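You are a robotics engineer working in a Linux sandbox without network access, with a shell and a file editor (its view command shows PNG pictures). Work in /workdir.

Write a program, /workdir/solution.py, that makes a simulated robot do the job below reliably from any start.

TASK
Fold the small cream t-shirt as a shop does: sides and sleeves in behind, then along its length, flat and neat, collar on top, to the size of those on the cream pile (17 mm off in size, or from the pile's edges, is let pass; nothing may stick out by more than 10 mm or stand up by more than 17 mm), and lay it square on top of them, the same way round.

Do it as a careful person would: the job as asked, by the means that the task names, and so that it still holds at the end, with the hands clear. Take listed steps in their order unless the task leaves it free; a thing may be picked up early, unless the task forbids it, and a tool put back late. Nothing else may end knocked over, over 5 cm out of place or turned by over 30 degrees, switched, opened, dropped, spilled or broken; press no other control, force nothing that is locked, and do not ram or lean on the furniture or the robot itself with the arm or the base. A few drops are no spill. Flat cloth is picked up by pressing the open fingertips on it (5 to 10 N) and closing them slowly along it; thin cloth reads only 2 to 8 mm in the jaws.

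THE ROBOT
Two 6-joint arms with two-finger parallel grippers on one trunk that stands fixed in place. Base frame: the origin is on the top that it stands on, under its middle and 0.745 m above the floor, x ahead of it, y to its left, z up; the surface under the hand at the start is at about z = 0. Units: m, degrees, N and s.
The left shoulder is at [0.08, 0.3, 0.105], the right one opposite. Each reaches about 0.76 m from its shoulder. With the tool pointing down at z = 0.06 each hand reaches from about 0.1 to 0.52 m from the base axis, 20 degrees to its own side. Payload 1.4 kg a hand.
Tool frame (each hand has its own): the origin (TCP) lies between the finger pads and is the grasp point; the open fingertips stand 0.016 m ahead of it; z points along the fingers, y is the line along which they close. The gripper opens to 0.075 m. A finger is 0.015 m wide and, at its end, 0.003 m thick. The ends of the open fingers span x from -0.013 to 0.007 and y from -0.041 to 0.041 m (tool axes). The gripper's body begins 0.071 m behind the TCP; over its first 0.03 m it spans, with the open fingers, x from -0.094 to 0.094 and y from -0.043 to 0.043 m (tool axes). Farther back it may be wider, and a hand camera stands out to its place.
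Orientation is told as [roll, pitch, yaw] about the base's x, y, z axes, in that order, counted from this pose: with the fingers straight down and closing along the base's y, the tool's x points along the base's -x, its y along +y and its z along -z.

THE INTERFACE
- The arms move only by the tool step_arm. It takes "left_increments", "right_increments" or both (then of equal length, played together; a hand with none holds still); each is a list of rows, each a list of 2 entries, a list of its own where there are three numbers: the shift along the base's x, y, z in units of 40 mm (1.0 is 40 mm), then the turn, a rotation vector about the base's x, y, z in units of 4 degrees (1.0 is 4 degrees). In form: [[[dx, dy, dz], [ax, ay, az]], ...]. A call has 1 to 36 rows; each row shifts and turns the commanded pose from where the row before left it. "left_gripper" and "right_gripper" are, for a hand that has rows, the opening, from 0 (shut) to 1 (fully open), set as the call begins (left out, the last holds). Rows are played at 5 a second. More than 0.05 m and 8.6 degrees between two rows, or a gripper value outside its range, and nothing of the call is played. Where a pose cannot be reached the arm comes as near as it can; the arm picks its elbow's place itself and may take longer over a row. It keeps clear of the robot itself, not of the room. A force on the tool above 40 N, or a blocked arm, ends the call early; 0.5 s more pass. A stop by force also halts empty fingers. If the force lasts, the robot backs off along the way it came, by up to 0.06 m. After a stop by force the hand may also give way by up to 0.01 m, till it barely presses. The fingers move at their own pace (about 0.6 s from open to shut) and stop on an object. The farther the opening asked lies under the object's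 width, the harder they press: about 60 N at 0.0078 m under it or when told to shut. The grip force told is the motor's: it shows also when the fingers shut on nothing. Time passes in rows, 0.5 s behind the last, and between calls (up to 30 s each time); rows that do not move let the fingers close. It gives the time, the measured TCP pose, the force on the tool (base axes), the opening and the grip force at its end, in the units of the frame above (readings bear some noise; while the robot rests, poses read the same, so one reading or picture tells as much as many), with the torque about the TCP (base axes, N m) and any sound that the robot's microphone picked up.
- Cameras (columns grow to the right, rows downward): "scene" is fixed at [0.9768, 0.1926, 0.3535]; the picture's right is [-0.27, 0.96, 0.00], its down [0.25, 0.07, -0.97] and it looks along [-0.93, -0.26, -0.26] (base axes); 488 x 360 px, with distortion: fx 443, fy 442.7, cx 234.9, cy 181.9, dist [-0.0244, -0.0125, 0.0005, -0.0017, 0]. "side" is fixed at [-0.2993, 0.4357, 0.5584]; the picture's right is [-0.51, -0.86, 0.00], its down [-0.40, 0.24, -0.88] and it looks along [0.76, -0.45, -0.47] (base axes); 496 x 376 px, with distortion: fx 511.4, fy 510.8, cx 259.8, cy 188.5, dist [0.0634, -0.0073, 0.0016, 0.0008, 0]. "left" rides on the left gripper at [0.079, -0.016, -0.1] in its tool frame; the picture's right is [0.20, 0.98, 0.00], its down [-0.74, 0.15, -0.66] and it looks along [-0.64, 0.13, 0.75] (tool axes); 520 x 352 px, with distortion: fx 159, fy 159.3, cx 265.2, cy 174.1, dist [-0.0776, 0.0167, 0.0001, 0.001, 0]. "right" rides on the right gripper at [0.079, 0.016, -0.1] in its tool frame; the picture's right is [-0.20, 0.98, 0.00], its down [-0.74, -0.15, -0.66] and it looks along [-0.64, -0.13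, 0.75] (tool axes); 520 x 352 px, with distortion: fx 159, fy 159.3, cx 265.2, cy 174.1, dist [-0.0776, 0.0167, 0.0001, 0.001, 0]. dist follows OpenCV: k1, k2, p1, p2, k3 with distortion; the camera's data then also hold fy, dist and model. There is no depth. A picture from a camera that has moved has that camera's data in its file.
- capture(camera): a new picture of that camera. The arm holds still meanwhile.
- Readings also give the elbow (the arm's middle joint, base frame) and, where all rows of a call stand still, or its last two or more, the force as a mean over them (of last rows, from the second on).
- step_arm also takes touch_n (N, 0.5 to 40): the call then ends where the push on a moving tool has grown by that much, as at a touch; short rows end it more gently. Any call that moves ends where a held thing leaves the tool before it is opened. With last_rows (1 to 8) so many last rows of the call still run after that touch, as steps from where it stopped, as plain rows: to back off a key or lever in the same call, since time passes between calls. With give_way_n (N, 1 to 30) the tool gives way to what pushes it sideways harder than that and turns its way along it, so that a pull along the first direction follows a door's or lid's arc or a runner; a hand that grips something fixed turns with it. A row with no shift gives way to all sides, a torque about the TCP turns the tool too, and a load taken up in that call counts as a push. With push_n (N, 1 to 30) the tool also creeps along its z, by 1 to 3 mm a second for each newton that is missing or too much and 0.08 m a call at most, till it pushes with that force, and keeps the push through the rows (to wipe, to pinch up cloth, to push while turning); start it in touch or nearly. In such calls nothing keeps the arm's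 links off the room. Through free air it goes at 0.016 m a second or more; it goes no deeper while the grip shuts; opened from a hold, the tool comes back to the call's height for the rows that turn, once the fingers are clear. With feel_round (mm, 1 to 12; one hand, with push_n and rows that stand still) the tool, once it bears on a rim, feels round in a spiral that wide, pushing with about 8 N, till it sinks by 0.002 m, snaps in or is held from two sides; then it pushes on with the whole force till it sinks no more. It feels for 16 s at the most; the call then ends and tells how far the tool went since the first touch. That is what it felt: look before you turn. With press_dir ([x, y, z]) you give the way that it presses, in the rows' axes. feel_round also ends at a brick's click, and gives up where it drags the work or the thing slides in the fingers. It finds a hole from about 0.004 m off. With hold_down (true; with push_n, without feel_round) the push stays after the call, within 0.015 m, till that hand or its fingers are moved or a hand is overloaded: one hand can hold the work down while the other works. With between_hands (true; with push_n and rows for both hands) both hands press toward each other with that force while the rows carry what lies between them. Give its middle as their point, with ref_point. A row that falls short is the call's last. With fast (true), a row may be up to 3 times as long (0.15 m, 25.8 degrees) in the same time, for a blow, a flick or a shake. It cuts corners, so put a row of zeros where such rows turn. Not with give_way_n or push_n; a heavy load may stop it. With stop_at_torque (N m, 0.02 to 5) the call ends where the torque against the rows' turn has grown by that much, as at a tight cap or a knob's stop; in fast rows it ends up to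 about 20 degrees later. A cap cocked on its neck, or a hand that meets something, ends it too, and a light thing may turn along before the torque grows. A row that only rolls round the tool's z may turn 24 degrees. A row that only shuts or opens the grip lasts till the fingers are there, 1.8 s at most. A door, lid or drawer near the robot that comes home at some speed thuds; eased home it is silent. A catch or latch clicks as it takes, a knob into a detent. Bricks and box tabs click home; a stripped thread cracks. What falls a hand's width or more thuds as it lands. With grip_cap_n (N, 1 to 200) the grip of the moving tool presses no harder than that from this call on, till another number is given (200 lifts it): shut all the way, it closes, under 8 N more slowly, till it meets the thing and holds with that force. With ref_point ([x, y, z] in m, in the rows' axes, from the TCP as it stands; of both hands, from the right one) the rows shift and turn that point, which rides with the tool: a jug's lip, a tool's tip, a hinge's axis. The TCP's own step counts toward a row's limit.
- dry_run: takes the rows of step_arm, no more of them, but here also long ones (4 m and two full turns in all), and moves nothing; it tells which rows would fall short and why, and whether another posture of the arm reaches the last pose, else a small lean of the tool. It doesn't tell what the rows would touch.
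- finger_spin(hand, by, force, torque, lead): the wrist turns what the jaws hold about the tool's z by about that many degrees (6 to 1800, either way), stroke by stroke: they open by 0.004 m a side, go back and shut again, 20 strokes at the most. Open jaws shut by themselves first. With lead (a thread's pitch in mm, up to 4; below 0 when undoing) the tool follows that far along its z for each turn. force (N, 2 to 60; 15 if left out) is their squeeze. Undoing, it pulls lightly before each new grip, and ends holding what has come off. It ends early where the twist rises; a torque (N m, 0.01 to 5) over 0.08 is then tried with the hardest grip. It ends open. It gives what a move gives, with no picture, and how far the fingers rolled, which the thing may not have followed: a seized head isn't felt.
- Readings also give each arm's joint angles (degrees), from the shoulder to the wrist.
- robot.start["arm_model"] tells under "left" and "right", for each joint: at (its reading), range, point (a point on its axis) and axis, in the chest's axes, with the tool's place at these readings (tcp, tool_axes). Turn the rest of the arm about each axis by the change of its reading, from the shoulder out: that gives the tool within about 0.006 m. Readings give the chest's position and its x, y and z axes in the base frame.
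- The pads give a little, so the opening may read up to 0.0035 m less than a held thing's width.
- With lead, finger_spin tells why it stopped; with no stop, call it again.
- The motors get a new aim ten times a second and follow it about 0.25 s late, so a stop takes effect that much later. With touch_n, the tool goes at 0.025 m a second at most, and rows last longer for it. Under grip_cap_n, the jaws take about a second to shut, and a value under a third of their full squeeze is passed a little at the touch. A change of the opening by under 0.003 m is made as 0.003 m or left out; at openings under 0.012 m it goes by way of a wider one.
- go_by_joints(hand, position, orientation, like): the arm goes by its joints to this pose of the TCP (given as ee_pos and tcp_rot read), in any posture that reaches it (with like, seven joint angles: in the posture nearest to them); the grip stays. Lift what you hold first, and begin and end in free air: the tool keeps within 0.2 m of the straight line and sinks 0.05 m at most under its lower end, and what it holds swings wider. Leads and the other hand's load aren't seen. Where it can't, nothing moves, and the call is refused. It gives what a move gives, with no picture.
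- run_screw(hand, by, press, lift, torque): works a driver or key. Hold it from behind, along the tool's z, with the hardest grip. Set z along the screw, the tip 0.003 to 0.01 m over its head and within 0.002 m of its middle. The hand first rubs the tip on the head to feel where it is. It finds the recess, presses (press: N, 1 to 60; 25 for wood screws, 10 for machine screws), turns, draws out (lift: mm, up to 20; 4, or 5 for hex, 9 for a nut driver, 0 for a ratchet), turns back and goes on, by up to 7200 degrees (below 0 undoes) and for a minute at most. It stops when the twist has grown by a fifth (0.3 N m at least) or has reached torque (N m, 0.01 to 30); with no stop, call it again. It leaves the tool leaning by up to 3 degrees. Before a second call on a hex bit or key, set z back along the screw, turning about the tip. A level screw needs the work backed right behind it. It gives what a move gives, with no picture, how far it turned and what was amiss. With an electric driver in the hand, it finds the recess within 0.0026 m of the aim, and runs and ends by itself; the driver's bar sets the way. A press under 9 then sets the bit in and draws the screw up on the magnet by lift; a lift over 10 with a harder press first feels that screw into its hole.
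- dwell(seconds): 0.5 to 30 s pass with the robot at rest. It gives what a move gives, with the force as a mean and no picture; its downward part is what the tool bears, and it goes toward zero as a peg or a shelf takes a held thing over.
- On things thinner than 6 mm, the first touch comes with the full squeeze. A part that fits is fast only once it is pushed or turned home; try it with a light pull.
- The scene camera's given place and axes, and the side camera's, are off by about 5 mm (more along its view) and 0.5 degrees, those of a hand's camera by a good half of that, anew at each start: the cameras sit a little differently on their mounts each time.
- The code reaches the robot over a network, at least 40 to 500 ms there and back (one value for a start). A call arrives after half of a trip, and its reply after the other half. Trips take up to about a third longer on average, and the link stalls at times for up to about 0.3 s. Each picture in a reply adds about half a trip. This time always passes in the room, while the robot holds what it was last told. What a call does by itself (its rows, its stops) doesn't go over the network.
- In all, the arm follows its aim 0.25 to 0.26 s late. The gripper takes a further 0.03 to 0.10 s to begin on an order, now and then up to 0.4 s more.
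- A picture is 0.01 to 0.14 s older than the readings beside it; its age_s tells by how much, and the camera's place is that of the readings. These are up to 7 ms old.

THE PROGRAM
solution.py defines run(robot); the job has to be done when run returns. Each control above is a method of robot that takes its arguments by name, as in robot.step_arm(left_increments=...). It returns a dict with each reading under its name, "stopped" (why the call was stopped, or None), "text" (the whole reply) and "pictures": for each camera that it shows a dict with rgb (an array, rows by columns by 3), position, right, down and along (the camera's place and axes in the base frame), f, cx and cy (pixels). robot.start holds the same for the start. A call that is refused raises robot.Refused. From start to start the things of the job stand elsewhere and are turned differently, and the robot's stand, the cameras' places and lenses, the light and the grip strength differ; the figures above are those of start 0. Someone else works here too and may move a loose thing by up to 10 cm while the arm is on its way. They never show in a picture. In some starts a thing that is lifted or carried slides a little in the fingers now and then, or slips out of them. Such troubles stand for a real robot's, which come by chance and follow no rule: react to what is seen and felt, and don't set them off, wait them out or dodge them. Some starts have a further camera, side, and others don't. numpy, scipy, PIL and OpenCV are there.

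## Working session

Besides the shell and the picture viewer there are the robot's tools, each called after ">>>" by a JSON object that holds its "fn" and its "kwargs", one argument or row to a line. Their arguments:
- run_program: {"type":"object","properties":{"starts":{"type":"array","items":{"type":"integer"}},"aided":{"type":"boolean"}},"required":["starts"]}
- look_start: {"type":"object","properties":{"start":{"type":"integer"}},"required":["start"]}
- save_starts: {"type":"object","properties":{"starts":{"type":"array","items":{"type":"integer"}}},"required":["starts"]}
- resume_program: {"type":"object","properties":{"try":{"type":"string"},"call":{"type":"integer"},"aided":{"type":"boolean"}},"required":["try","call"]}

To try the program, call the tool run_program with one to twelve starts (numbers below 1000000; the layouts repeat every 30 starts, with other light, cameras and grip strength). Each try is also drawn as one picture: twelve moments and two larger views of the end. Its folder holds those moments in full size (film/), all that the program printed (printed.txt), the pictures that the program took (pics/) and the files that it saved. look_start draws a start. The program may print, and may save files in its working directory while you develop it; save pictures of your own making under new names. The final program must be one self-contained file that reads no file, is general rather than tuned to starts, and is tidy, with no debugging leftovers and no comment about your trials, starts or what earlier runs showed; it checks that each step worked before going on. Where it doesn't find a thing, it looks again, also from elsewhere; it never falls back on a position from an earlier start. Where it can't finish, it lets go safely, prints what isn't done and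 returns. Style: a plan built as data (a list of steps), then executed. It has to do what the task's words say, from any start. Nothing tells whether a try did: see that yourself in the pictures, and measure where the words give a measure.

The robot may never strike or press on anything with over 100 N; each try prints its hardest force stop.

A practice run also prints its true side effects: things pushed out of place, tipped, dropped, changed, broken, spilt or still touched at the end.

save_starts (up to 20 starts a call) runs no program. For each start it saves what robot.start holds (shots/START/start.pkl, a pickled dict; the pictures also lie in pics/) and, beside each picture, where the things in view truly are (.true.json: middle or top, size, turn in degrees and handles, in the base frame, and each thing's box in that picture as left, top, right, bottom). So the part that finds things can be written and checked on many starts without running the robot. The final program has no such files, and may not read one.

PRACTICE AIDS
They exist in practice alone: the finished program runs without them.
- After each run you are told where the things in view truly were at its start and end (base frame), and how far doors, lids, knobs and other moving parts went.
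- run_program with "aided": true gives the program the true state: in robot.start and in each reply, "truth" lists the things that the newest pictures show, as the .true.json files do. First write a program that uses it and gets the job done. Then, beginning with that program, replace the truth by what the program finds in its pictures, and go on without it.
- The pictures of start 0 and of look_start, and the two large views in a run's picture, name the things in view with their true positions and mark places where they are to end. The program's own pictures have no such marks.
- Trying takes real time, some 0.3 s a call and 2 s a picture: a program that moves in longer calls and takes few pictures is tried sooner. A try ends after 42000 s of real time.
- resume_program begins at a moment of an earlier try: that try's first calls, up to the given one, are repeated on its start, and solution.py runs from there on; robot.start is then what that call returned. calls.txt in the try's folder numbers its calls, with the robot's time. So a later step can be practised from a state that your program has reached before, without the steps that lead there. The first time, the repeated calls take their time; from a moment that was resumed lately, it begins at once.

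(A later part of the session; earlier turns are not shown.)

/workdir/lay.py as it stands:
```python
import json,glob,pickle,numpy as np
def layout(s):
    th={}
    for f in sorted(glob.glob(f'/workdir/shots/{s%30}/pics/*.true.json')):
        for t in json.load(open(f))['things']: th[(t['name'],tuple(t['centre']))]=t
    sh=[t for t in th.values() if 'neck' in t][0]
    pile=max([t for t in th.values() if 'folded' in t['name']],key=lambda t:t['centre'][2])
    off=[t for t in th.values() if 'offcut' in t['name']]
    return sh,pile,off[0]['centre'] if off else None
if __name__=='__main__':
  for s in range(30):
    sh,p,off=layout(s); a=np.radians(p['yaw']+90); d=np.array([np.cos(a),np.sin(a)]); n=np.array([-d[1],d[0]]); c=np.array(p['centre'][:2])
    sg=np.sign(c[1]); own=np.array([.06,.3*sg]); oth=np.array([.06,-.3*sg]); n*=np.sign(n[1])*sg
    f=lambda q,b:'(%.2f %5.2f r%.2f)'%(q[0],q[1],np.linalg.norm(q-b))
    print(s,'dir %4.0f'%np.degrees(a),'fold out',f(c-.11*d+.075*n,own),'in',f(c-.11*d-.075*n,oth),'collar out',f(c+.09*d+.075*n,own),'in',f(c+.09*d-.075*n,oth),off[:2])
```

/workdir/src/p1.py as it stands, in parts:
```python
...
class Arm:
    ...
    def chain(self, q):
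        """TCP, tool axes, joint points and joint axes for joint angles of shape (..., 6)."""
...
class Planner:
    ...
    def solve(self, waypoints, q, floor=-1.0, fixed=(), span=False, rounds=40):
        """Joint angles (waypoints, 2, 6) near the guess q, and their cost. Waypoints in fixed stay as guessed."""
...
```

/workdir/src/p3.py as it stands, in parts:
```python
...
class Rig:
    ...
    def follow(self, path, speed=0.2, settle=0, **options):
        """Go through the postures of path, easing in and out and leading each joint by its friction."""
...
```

View /workdir/v/a.jpg

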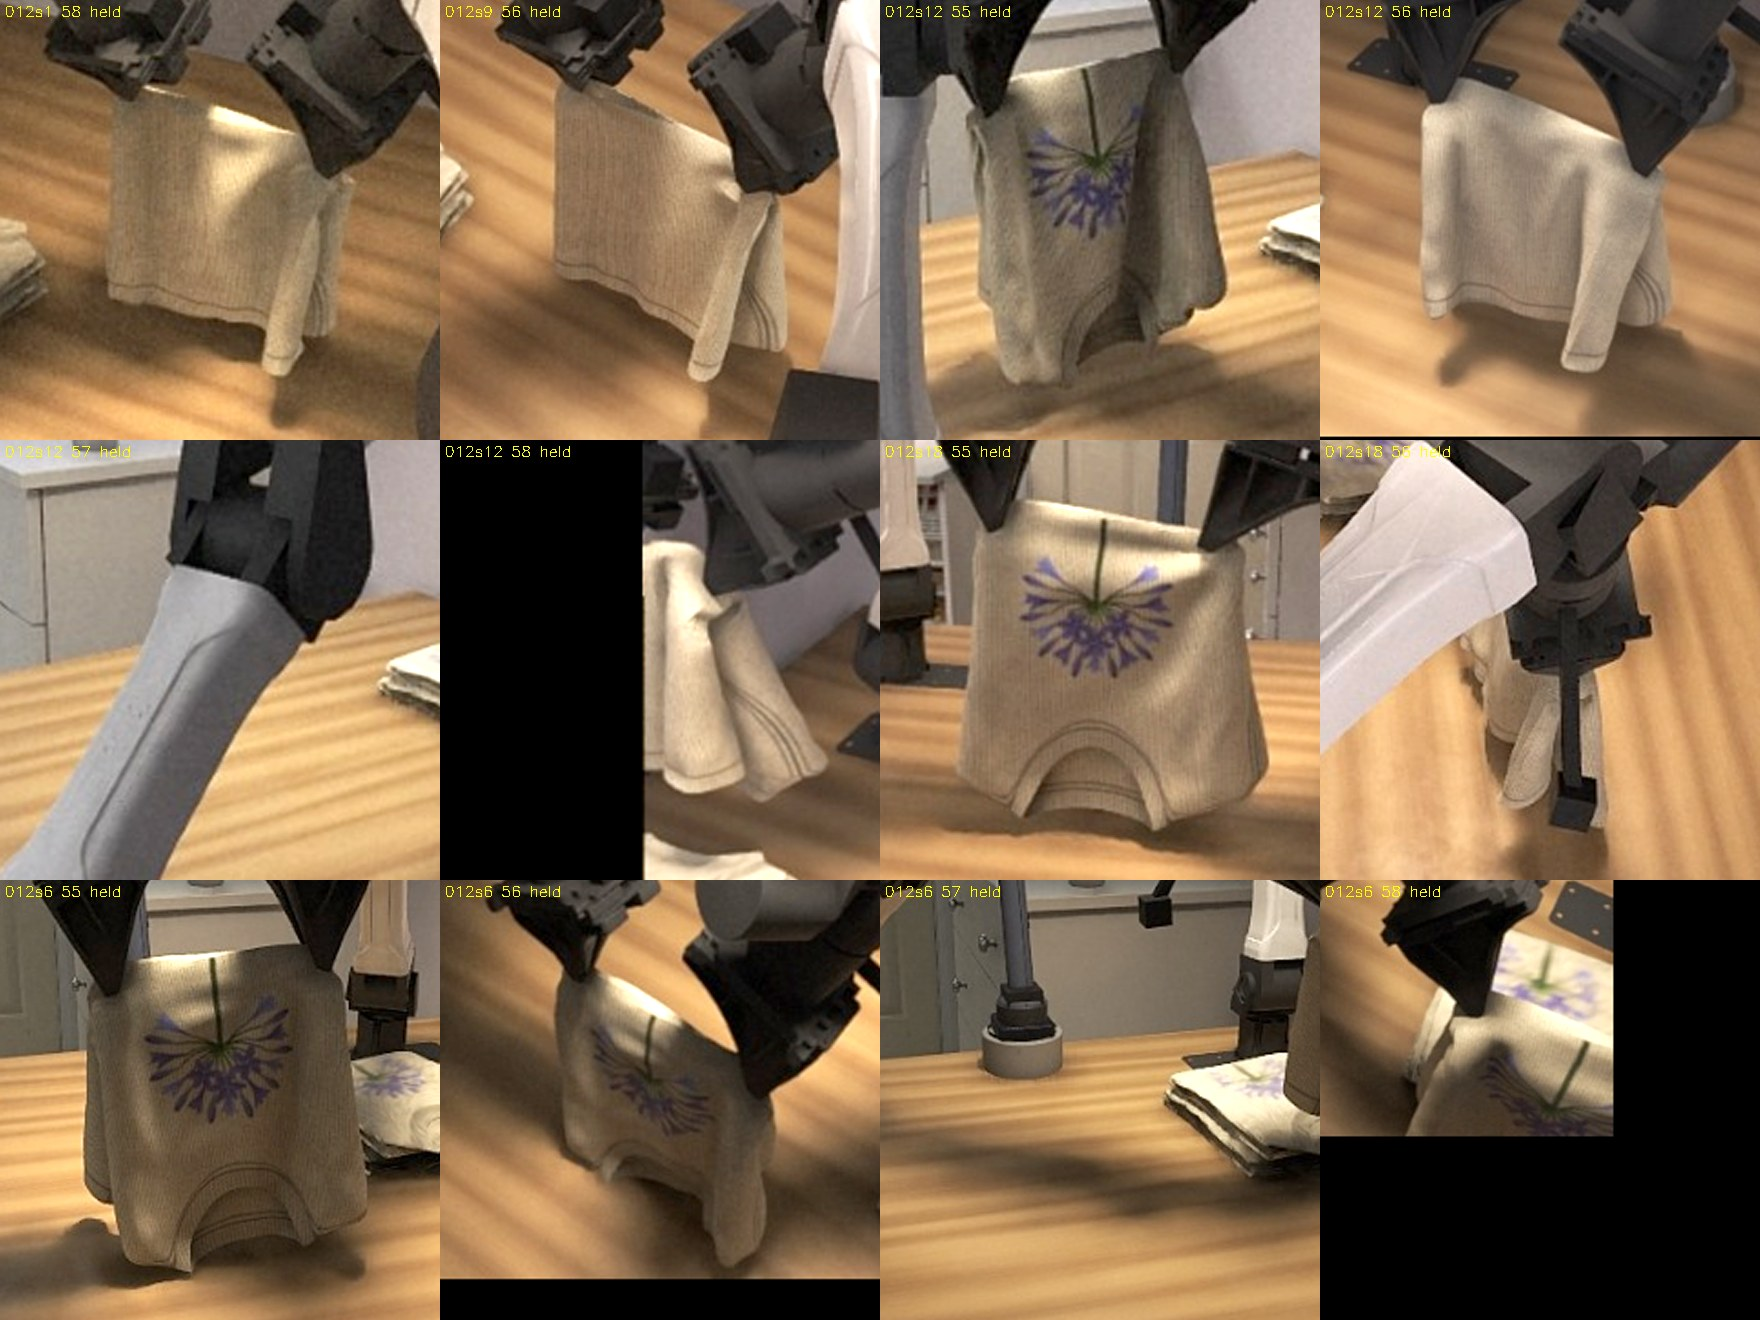

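```bash
cd /workdir && cat > fric.py <<'E'
from sim import *
import glob
np.set_printoptions(precision=2)
TR=np.radians([0.3, 0.8, 0.95, 0.75, 0.6, 0.55]); ALL=[]
for d in sys.argv[1:]:
    D=pickle.load(open(d+'/views.pkl','rb')); A=[Arm(D['start'],h) for h in SIDES]; C=D['calls']; X=[]
    for i,c in enumerate(C[:-1]):
        if 'path' not in c or not c['ok'] or i==0 or 'path' not in C[i-1] or not C[i-1]['ok']: continue
        for k,(a,h) in enumerate(zip(A,SIDES)):
            s0,s1=c['trail'][k],C[i+1]['trail'][k]   # trail is logged after follow() has updated it
            X.append((k,C[i-1]['trail'][k],c['trail'][k],c['q0'][k],c['q1'][k],c['path'][-1][k],a))
    def load(a,q):
        tcp,tool,P,ax=a.chain(q); com=[(P[1]+P[2])/2,(P[2]+P[3])/2,P[3],P[4],tcp-.09*tool[:,2]]; m=[1.4,1.0,.45,.4,.8]
        return np.array([0]+[sum(mm*np.cross(cc-P[j],-9.8*UP)@ax[j] for mm,cc in list(zip(m,com))[j-1:]) for j in range(1,6)])
    R=[(s0,s1,load(a,q0),load(a,q1),np.degrees((p+TR*s1)-(q0+TR*s0)-(q1-q0)),np.degrees(q1-p)) for k,s0,s1,q0,q1,p,a in X]; ALL+=R
    def fit(R,tag):
        s0,s1,l0,l1,y,e=map(np.array,zip(*R)); o=tag
        for j in range(6):
            F=np.column_stack([s1[:,j]-s0[:,j],s1[:,j]*abs(l1[:,j])-s0[:,j]*abs(l0[:,j]),l1[:,j]-l0[:,j]]); w=np.ones(len(F))
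            for _ in range(5): b=np.linalg.solve(F.T*w@F+np.diag([0,.3,.3]),F.T*w@y[:,j]); r=y[:,j]-F@b; w=1/(1+(r/.5)**2)
            o+=' | %5.2f %5.2f %5.2f (%.2f>%.2f)'%(*b,np.abs(e[:,j]).mean(),np.abs(r).mean())
        print(o,len(R))
    fit(R,d[-3:])
fit(ALL,'all'); print(np.percentile(np.abs([r[3] for r in ALL]),[10,50,90],axis=0))
E
python fric.py runs/012_start{1,9,12,6,18,20}
```

```text
rt1 |  0.34  0.00  0.00 (0.21>0.21) | -1.20  0.24  0.10 (0.65>0.49) |  2.42 -0.29  0.04 (0.79>0.74) |  0.74  0.10 -0.15 (0.60>0.59) |  0.67 -0.20 -0.26 (0.39>0.37) |  0.74  0.33 -0.25 (0.38>0.22) 40
rt9 |  0.28  0.00  0.00 (0.17>0.17) |  0.48  0.07 -0.06 (0.56>0.52) | -0.94  0.32 -0.15 (0.84>0.81) |  0.13  1.07 -0.92 (0.76>0.62) |  0.60  0.19 -0.04 (0.33>0.33) |  0.69 -0.17 -0.21 (0.41>0.37) 38
t12 |  0.31  0.00  0.00 (0.21>0.21) |  0.00  0.12  0.05 (0.64>0.51) |  4.66 -0.69  0.20 (0.81>0.77) |  0.68  0.17 -0.67 (0.68>0.61) |  0.60  0.40 -0.43 (0.39>0.32) |  0.67  0.20  0.47 (0.37>0.31) 38
rt6 |  0.31  0.00  0.00 (0.30>0.30) |  1.35 -0.01 -0.06 (0.67>0.58) |  5.16 -0.75 -0.13 (1.04>0.95) |  0.64  0.30  0.09 (0.90>0.89) |  0.79  0.06  0.11 (0.47>0.39) |  0.63  0.18  0.20 (0.45>0.43) 38
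t18 |  0.36  0.00  0.00 (0.25>0.23) |  0.70  0.05 -0.01 (0.62>0.47) |  5.03 -0.74  0.68 (0.90>0.85) |  0.42  0.52 -0.38 (0.68>0.63) |  0.76 -0.45 -0.92 (0.43>0.36) |  0.58  0.18  0.34 (0.35>0.35) 32
t20 |  0.31  0.00  0.00 (0.17>0.17) | -0.26  0.14  0.06 (0.68>0.36) |  0.87 -0.04 -0.85 (0.72>0.62) |  0.77 -0.07 -0.29 (0.48>0.47) |  0.71  0.25 -0.35 (0.31>0.27) |  0.73 -0.17 -0.06 (0.25>0.19) 28
all |  0.32  0.00  0.00 (0.22>0.22) |  0.21  0.10  0.03 (0.63>0.53) |  2.18 -0.24 -0.24 (0.85>0.84) |  0.54  0.35 -0.41 (0.69>0.67) |  0.68  0.01 -0.43 (0.39>0.36) |  0.68  0.35  0.32 (0.37>0.33) 214
[[ 0.    4.95  5.21  0.09  0.02  0.  ]
 [ 0.    9.88  5.49  0.35  0.26  0.02]
 [ 0.   13.07  5.88  0.77  0.48  0.13]]
```

```bash
cd /workdir && wc -l src/* && cat src/p1.py
```

```text
   68 src/dev.py
  258 src/p1.py
  431 src/p2.py
  378 src/p3.py
    1 src/vary.py
 1136 total
"""Fold the cream t-shirt as a shop does and lay it on the cream pile.

Both hands pinch the cloth on a fold line, lift it until it hangs, and sweep it
down so that the hanging part goes underneath: first each side with its sleeve,
then the hem half, this last fold being laid straight on to the pile. The hand
cameras are matched against the shirt's pattern, which tells both where the
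cloth is and where the fingertips truly are.
"""
import copy
import itertools
from collections import namedtuple

import cv2
import numpy as np
from scipy.linalg import block_diag
from scipy.ndimage import map_coordinates
from scipy.spatial.transform import Rotation

SIDES = ("left", "right")
UP = np.array([0.0, 0.0, 1.0])
TOOL_X, TOOL_Y, TOOL_Z = np.eye(3)
TOOL_DOWN = np.diag([-1.0, 1.0, -1.0])
FINGERTIP = np.array([-0.003, 0.0, 0.016])
LENS = np.array([0.079, 0.0, -0.1])
FULL_GAP = 0.075


class Failed(Exception):
    """A step did not work and cannot be put right."""


def unit(vector):
    return vector / np.linalg.norm(vector, axis=-1, keepdims=True)


def turn(rotvec):
    return Rotation.from_rotvec(rotvec).as_matrix()


def turn_between(first, second):
    return Rotation.from_matrix(second @ np.swapaxes(first, -1, -2)).as_rotvec()


def heading(angle):
    return np.array([np.cos(angle), np.sin(angle), 0.0])


# ---------------------------------------------------------------- kinematics

class Arm:
    """One arm's kinematics, and the balls that stand for its bulk."""

    JOINTS = [0, 1, 3, 4, 5, 6]
    # Link, place in the link's axes and radius (mm), from the foot outward.
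    BALLS = np.array([
        (0, 29, 0, 0, 55), (1, 3, 10, 0, 58), (1, 2, 67, -2, 45), (1, 0, 125, -2, 41), (1, 0, 199, 2, 48),
        (1, 9, 257, -3, 53), (1, -14, 262, 1, 48), (2, 28, 35, -43, 59), (2, -26, 31, -48, 60), (2, 0, 85, -42, 47),
        (2, 0, 141, -31, 41), (2, 0, 195, -14, 42), (2, 0, 251, 4, 53), (3, 0, 87, -24, 40), (3, 0, 86, 20, 34),
        (4, -42, 3, 0, 37), (4, -32, 27, -4, 27), (5, -85, 45, -62, 13), (5, -85, -45, -62, 13), (5, -45, 0, -80, 25),
        (5, -8, 45, -64, 20), (5, -8, -45, -64, 20), (5, 34, -13, -124, 8), (5, 88, -17, -110, 17),
        (5, -10, 0, -37, 24), (5, -3, 0, 0, 20)])
    LINKS, OFFSETS, RADII = BALLS[:, 0], BALLS[:, 1:4] / 1000, BALLS[:, 4] / 1000
    UPPER, WRIST = LINKS <= 1, LINKS >= 3

    def __init__(self, start, side):
        model, chest = start["arm_model"][side], np.array(start["chest position"])
        self.sign = 1.0 if side == "left" else -1.0
        self.rest = np.radians(np.array(model["at"])[self.JOINTS])
        self.low, self.high = np.radians(np.array(model["range"])[self.JOINTS]).T
        self.points = np.array(model["point"])[self.JOINTS] + chest
        self.axes = unit(np.array(model["axis"])[self.JOINTS])
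        self.tcp = np.array(model["tcp"]) + chest
        self.tool = Rotation.from_matrix(np.array(model["tool_axes"]).T).as_matrix()

    def flawed(self, flaws):
        """A copy with a small turn and shift before each joint and before the tool, and six errors of angle."""
        arm, rot, shift, places, rots = copy.copy(self), np.eye(3), 0.0, [], []
        twists = flaws[:42].reshape(7, 6)
        for pivot, small_turn, small_shift in zip([*self.points, self.tcp], turn(twists[:, :3]), twists[:, 3:]):
            places.append(rot @ (pivot + small_shift) + shift)
            rot = rot @ small_turn
            shift = places[-1] - rot @ pivot
            rots.append(rot)
        arm.points, arm.tcp, arm.tool = np.array(places[:6]), places[6], rot @ self.tool
        arm.axes = np.einsum("kij,kj->ki", rots[:6], self.axes)
        arm.rest = self.rest - flaws[42:]
        return arm

    def chain(self, q):
        """TCP, tool axes, joint points and joint axes for joint angles of shape (..., 6)."""
        rot, shift = np.broadcast_to(np.eye(3), q.shape[:-1] + (3, 3)), 0.0
        points, axes = [], []
        for k, cross in enumerate(np.cross(np.eye(3), self.axes[:, None])):
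            points.append(rot @ self.points[k] + shift)
            axes.append(rot @ self.axes[k])
            angle = (q[..., k] - self.rest[k])[..., None, None]
            rot = rot @ (np.eye(3) + np.sin(angle) * cross + (1 - np.cos(angle)) * (cross @ cross))
            shift = points[k] - rot @ self.points[k]
        return rot @ self.tcp + shift, rot @ self.tool, np.stack(points, -2), np.stack(axes, -2)

    def angles_for(self, tcp, tool, q):
        """Joint angles near q that give this pose."""
        for _ in range(6):
            here, axes_here, points, axes = self.chain(q)
            jacobian = np.vstack([np.cross(axes, here - points).T, axes.T])
            error = np.r_[tcp - here, turn_between(axes_here, tool)]
            q = q + np.linalg.solve(jacobian.T @ jacobian + 1e-5 * np.eye(6), jacobian.T @ error)
        return q

    def balls(self, chain):
        tcp, tool, points, axes = chain
        pivots = axes[..., :5, :] * np.array([self.sign, 1, 1, 1, self.sign])[:, None]
        across = unit(np.cross(pivots, np.diff(points, axis=-2)))
        frames = np.stack([pivots, np.cross(across, pivots), across], -1)
        frames = np.concatenate([frames, tool[..., None, :, :] * [1, self.sign, 1]], -3)[..., self.LINKS, :, :]
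        origins = np.concatenate([points[..., :5, :], tcp[..., None, :]], -2)[..., self.LINKS, :]
        return origins + np.einsum("...ij,...j->...i", frames, self.OFFSETS)


# ------------------------------------------------------------------ postures

# A point of the tool is to be at a place, give or take slack. Each aim is
# (axis of the tool, direction in the room, wanted cosine between them, slack).
Goal = namedtuple("Goal", "point place slack aims")


def grip_goal(place, ridge, outward, lean=0.0, slack=0.002, level=0.35, square=0.25):
    """Fingertips at place, closing across ridge, the wrist leaning outward by lean degrees."""
    fingers = -np.cos(np.radians(lean)) * UP - np.sin(np.radians(lean)) * outward
    return Goal(FINGERTIP, place, slack,
                [(TOOL_Y, ridge, 0.0, square), (TOOL_Y, fingers, 0.0, level), (TOOL_Z, ridge, 0.0, 0.6),
                 (TOOL_Z, fingers, 1.0, 0.6)])


def look_goal(target, height, wide):
    """The camera over target, with the wide side of its view along wide."""
    clear_view = unit(np.array([-0.22, 0.0, 1.0]))
    return Goal(LENS, target + height * UP, 0.03,
                [(clear_view, np.cross(wide, UP), 0.0, 0.08), (clear_view, wide, 0.0, 0.35),
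                 (TOOL_X, wide, 0.0, 0.3), (TOOL_Z, UP, -1.0, 0.5)])


class Planner:
    """Finds joint angles for both arms along a row of waypoints by least squares."""

    MAST = np.array([(-0.08 * z, 0.0, z) for z in (0.025, 0.085, 0.14, 0.2, 0.26, 0.32)])
    MAST_RADII = np.array([0.06, 0.04, 0.026, 0.025, 0.025, 0.025])
    JOINT_MARGIN = np.radians([8, 8, 30, 4, 15, 6])

    def __init__(self, arms):
        self.arms = self.true_arms = arms
        self.pile = None
        self.bounds = [-0.43, 0.43]
        self.wariness = 0.0

    def hindrances(self, q, true_balls, floor):
        """How far the arms come too near their limits, themselves and the room, in units of slack."""
        def gaps(first, second, first_radii, second_radii):
            squares = (first ** 2).sum(-1)[..., None] + (second ** 2).sum(-1)[..., None, :]
            squares = squares - 2 * first @ np.swapaxes(second, -1, -2)
            return (np.sqrt(np.maximum(squares, 1e-9)) - second_radii).min(-1) - first_radii

        radii, upper, wrist = Arm.RADII, Arm.UPPER, Arm.WRIST
        read_balls = [arm.balls(arm.chain(q[..., k, :])) for k, arm in enumerate(self.arms)]
        near = [room + self.wariness - gaps(*balls, radii, radii) for room, balls in ((0.016, read_balls), (0.008, true_balls))]
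        margin = radii[wrist] + 0.008
        margin[-1] = -0.02
        for k, arm in enumerate(self.arms):
            read, true = read_balls[k], true_balls[k][..., wrist, :]
            for others, sizes in ((read[..., upper, :], radii[upper]), (self.MAST, self.MAST_RADII)):
                near.append(0.01 + self.wariness - gaps(read[..., wrist, :], others, radii[wrist], sizes))
            near.append(np.maximum(margin, radii[wrist] + floor[:, None]) - true[..., 2])
            near.append(np.maximum(true[..., 1] - self.bounds[1], self.bounds[0] - true[..., 1]) + radii[wrist])
            if self.pile is not None:
                near.append(np.maximum(margin, radii[wrist] + floor[:, None] / 2) - self.pile.distance(true))
            angles = q[..., k, :]
            beyond = np.maximum(arm.low - angles, angles - arm.high) + self.JOINT_MARGIN
            near.append(0.15 * beyond + self.wariness / 2)
        return np.maximum(np.concatenate(near, -1), 0) / 0.004

    def terms(self, q, wishes, floor):
        """Residuals of each waypoint, and the quantities that are to change little between waypoints."""
        points, places, slacks, axes, directions, cosines, aim_slacks, span = wishes
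        chains = [arm.chain(q[..., k, :]) for k, arm in enumerate(self.true_arms)]
        tcp, tool = (np.stack([chain[i] for chain in chains], -2 - i) for i in (0, 1))
        there = tcp + np.einsum("...ij,...j->...i", tool, points)
        aims = (np.einsum("...ij,...tj,...ti->...t", tool, axes, directions) - cosines) / aim_slacks
        apart = np.linalg.norm(there[..., 0, :] - there[..., 1, :], axis=-1)
        stretch = span * (apart - np.linalg.norm(places[:, 0] - places[:, 1], axis=-1)) / 0.001
        balls = [arm.balls(chain) for arm, chain in zip(self.arms, chains)]
        flat = q.shape[:-2] + (-1,)
        residuals = [((there - places) / slacks).reshape(flat), aims.reshape(flat), stretch[..., None],
                     self.hindrances(q, balls, floor)]
        steady = [q.reshape(flat) / 0.5, tool.reshape(flat) / 0.45, tcp.reshape(flat) / 0.3]
        return np.concatenate(residuals, -1), np.concatenate(steady, -1)

    def solve(self, waypoints, q, floor=-1.0, fixed=(), span=False, rounds=40):
        """Joint angles (waypoints, 2, 6) near the guess q, and their cost. Waypoints in fixed stay as guessed."""
        count = len(waypoints)
        free = Goal(FINGERTIP, UP, 1e3, [(TOOL_Z, UP, 0.0, 1e3)] * 4)
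        goals = [[waypoint.get(side, free) for side in SIDES] for waypoint in waypoints]
        wishes = [np.array([[goal[i] * np.ones(3) for goal in pair] for pair in goals]) for i in range(3)]
        wishes += [np.array([[[aim[i] for aim in goal.aims] for goal in pair] for pair in goals]) for i in range(4)]
        wishes.append(np.ones(count) * span)
        floor = np.ones(count) * floor
        loose = np.ones((count, 12), bool)
        loose[list(fixed)] = False
        loose = loose.ravel()
        nudges = np.vstack([np.zeros(12), 1e-4 * np.eye(12)]).reshape(13, 1, 2, 6)

        def linearise(q):
            own, steady = self.terms(q + nudges, wishes, floor)
            blocks = np.eye(count), np.diff(np.eye(count), axis=0)
            jacobian = [np.einsum("ab,jbm->ambj", block, (part[1:] - part[0]) / 1e-4).reshape(-1, 12 * count)
                        for block, part in zip(blocks, (own, steady))]
            residual = np.r_[own[0].ravel(), np.diff(steady[0], axis=0).ravel()]
            live = residual != 0
            return residual[live], np.vstack(jacobian)[live][:, loose]

        damping = 30.0
        residual, jacobian = linearise(q)
        for _ in range(rounds):
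            step = np.zeros(12 * count)
            step[loose] = -np.linalg.solve(jacobian.T @ jacobian + damping * np.eye(loose.sum()), jacobian.T @ residual)
            trial = q + np.clip(step, -0.4, 0.4).reshape(q.shape)
            outcome = linearise(trial)
            gain = residual @ residual - outcome[0] @ outcome[0]
            if gain > 0:
                q, (residual, jacobian), damping = trial, outcome, damping / 3
                if gain < 0.01 and damping < 10:
                    break
            else:
                damping = damping * 5 + 1
        return q, residual @ residual

    def guesses(self, waypoints, side):
        """First guesses for one arm: one for each way round that the hand could take."""
        arm = self.arms[SIDES.index(side)]
        places = np.array([waypoint[side].place for waypoint in waypoints]) - arm.points[0]
        reach = np.clip(np.hypot(places[:, 0], places[:, 1]), 0.15, 0.7)
        q = np.tile(np.radians([0.0, 0.0, 0.0, 50.0, 90.0, 0.0]), (len(waypoints), 1))
        q[:, 0] = np.arctan2(places[:, 1], places[:, 0]) * arm.axes[0, 2]
        q[:, 1] = np.radians(np.interp(reach, [0.15, 0.4, 0.7], [-25, 15, 55]))
        q[:, 2] = np.radians(np.interp(reach, [0.15, 0.4, 0.7], [130, 90, 45]))
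        return [q + np.radians([0, 0, 0, 0, 0, spin]) for spin in (-70, 70)]

    def best(self, waypoints, span=False, near=None):
        """The cheapest solution over the ways round that the two hands could take, favouring a posture if given."""
        starts = itertools.product(*[self.guesses(waypoints, side) for side in SIDES])
        tries = [self.solve(waypoints, np.stack(start, 1), span=span, rounds=18) for start in starts]
        costs = [cost + (0 if near is None else 0.5 * np.sum((q[0] - near) ** 2)) for q, cost in tries]
        return self.solve(waypoints, tries[np.argmin(costs)][0], span=span)

    def transit(self, first, last):
        """A way through free air between two postures."""
        count = int(np.clip(np.abs(last - first).max() / 0.15, 2, 12)) + 1
        q = np.linspace(first, last, count)
        return self.solve([{}] * count, q, floor=0.06, fixed=(0, -1), rounds=25)[0][1:]
```

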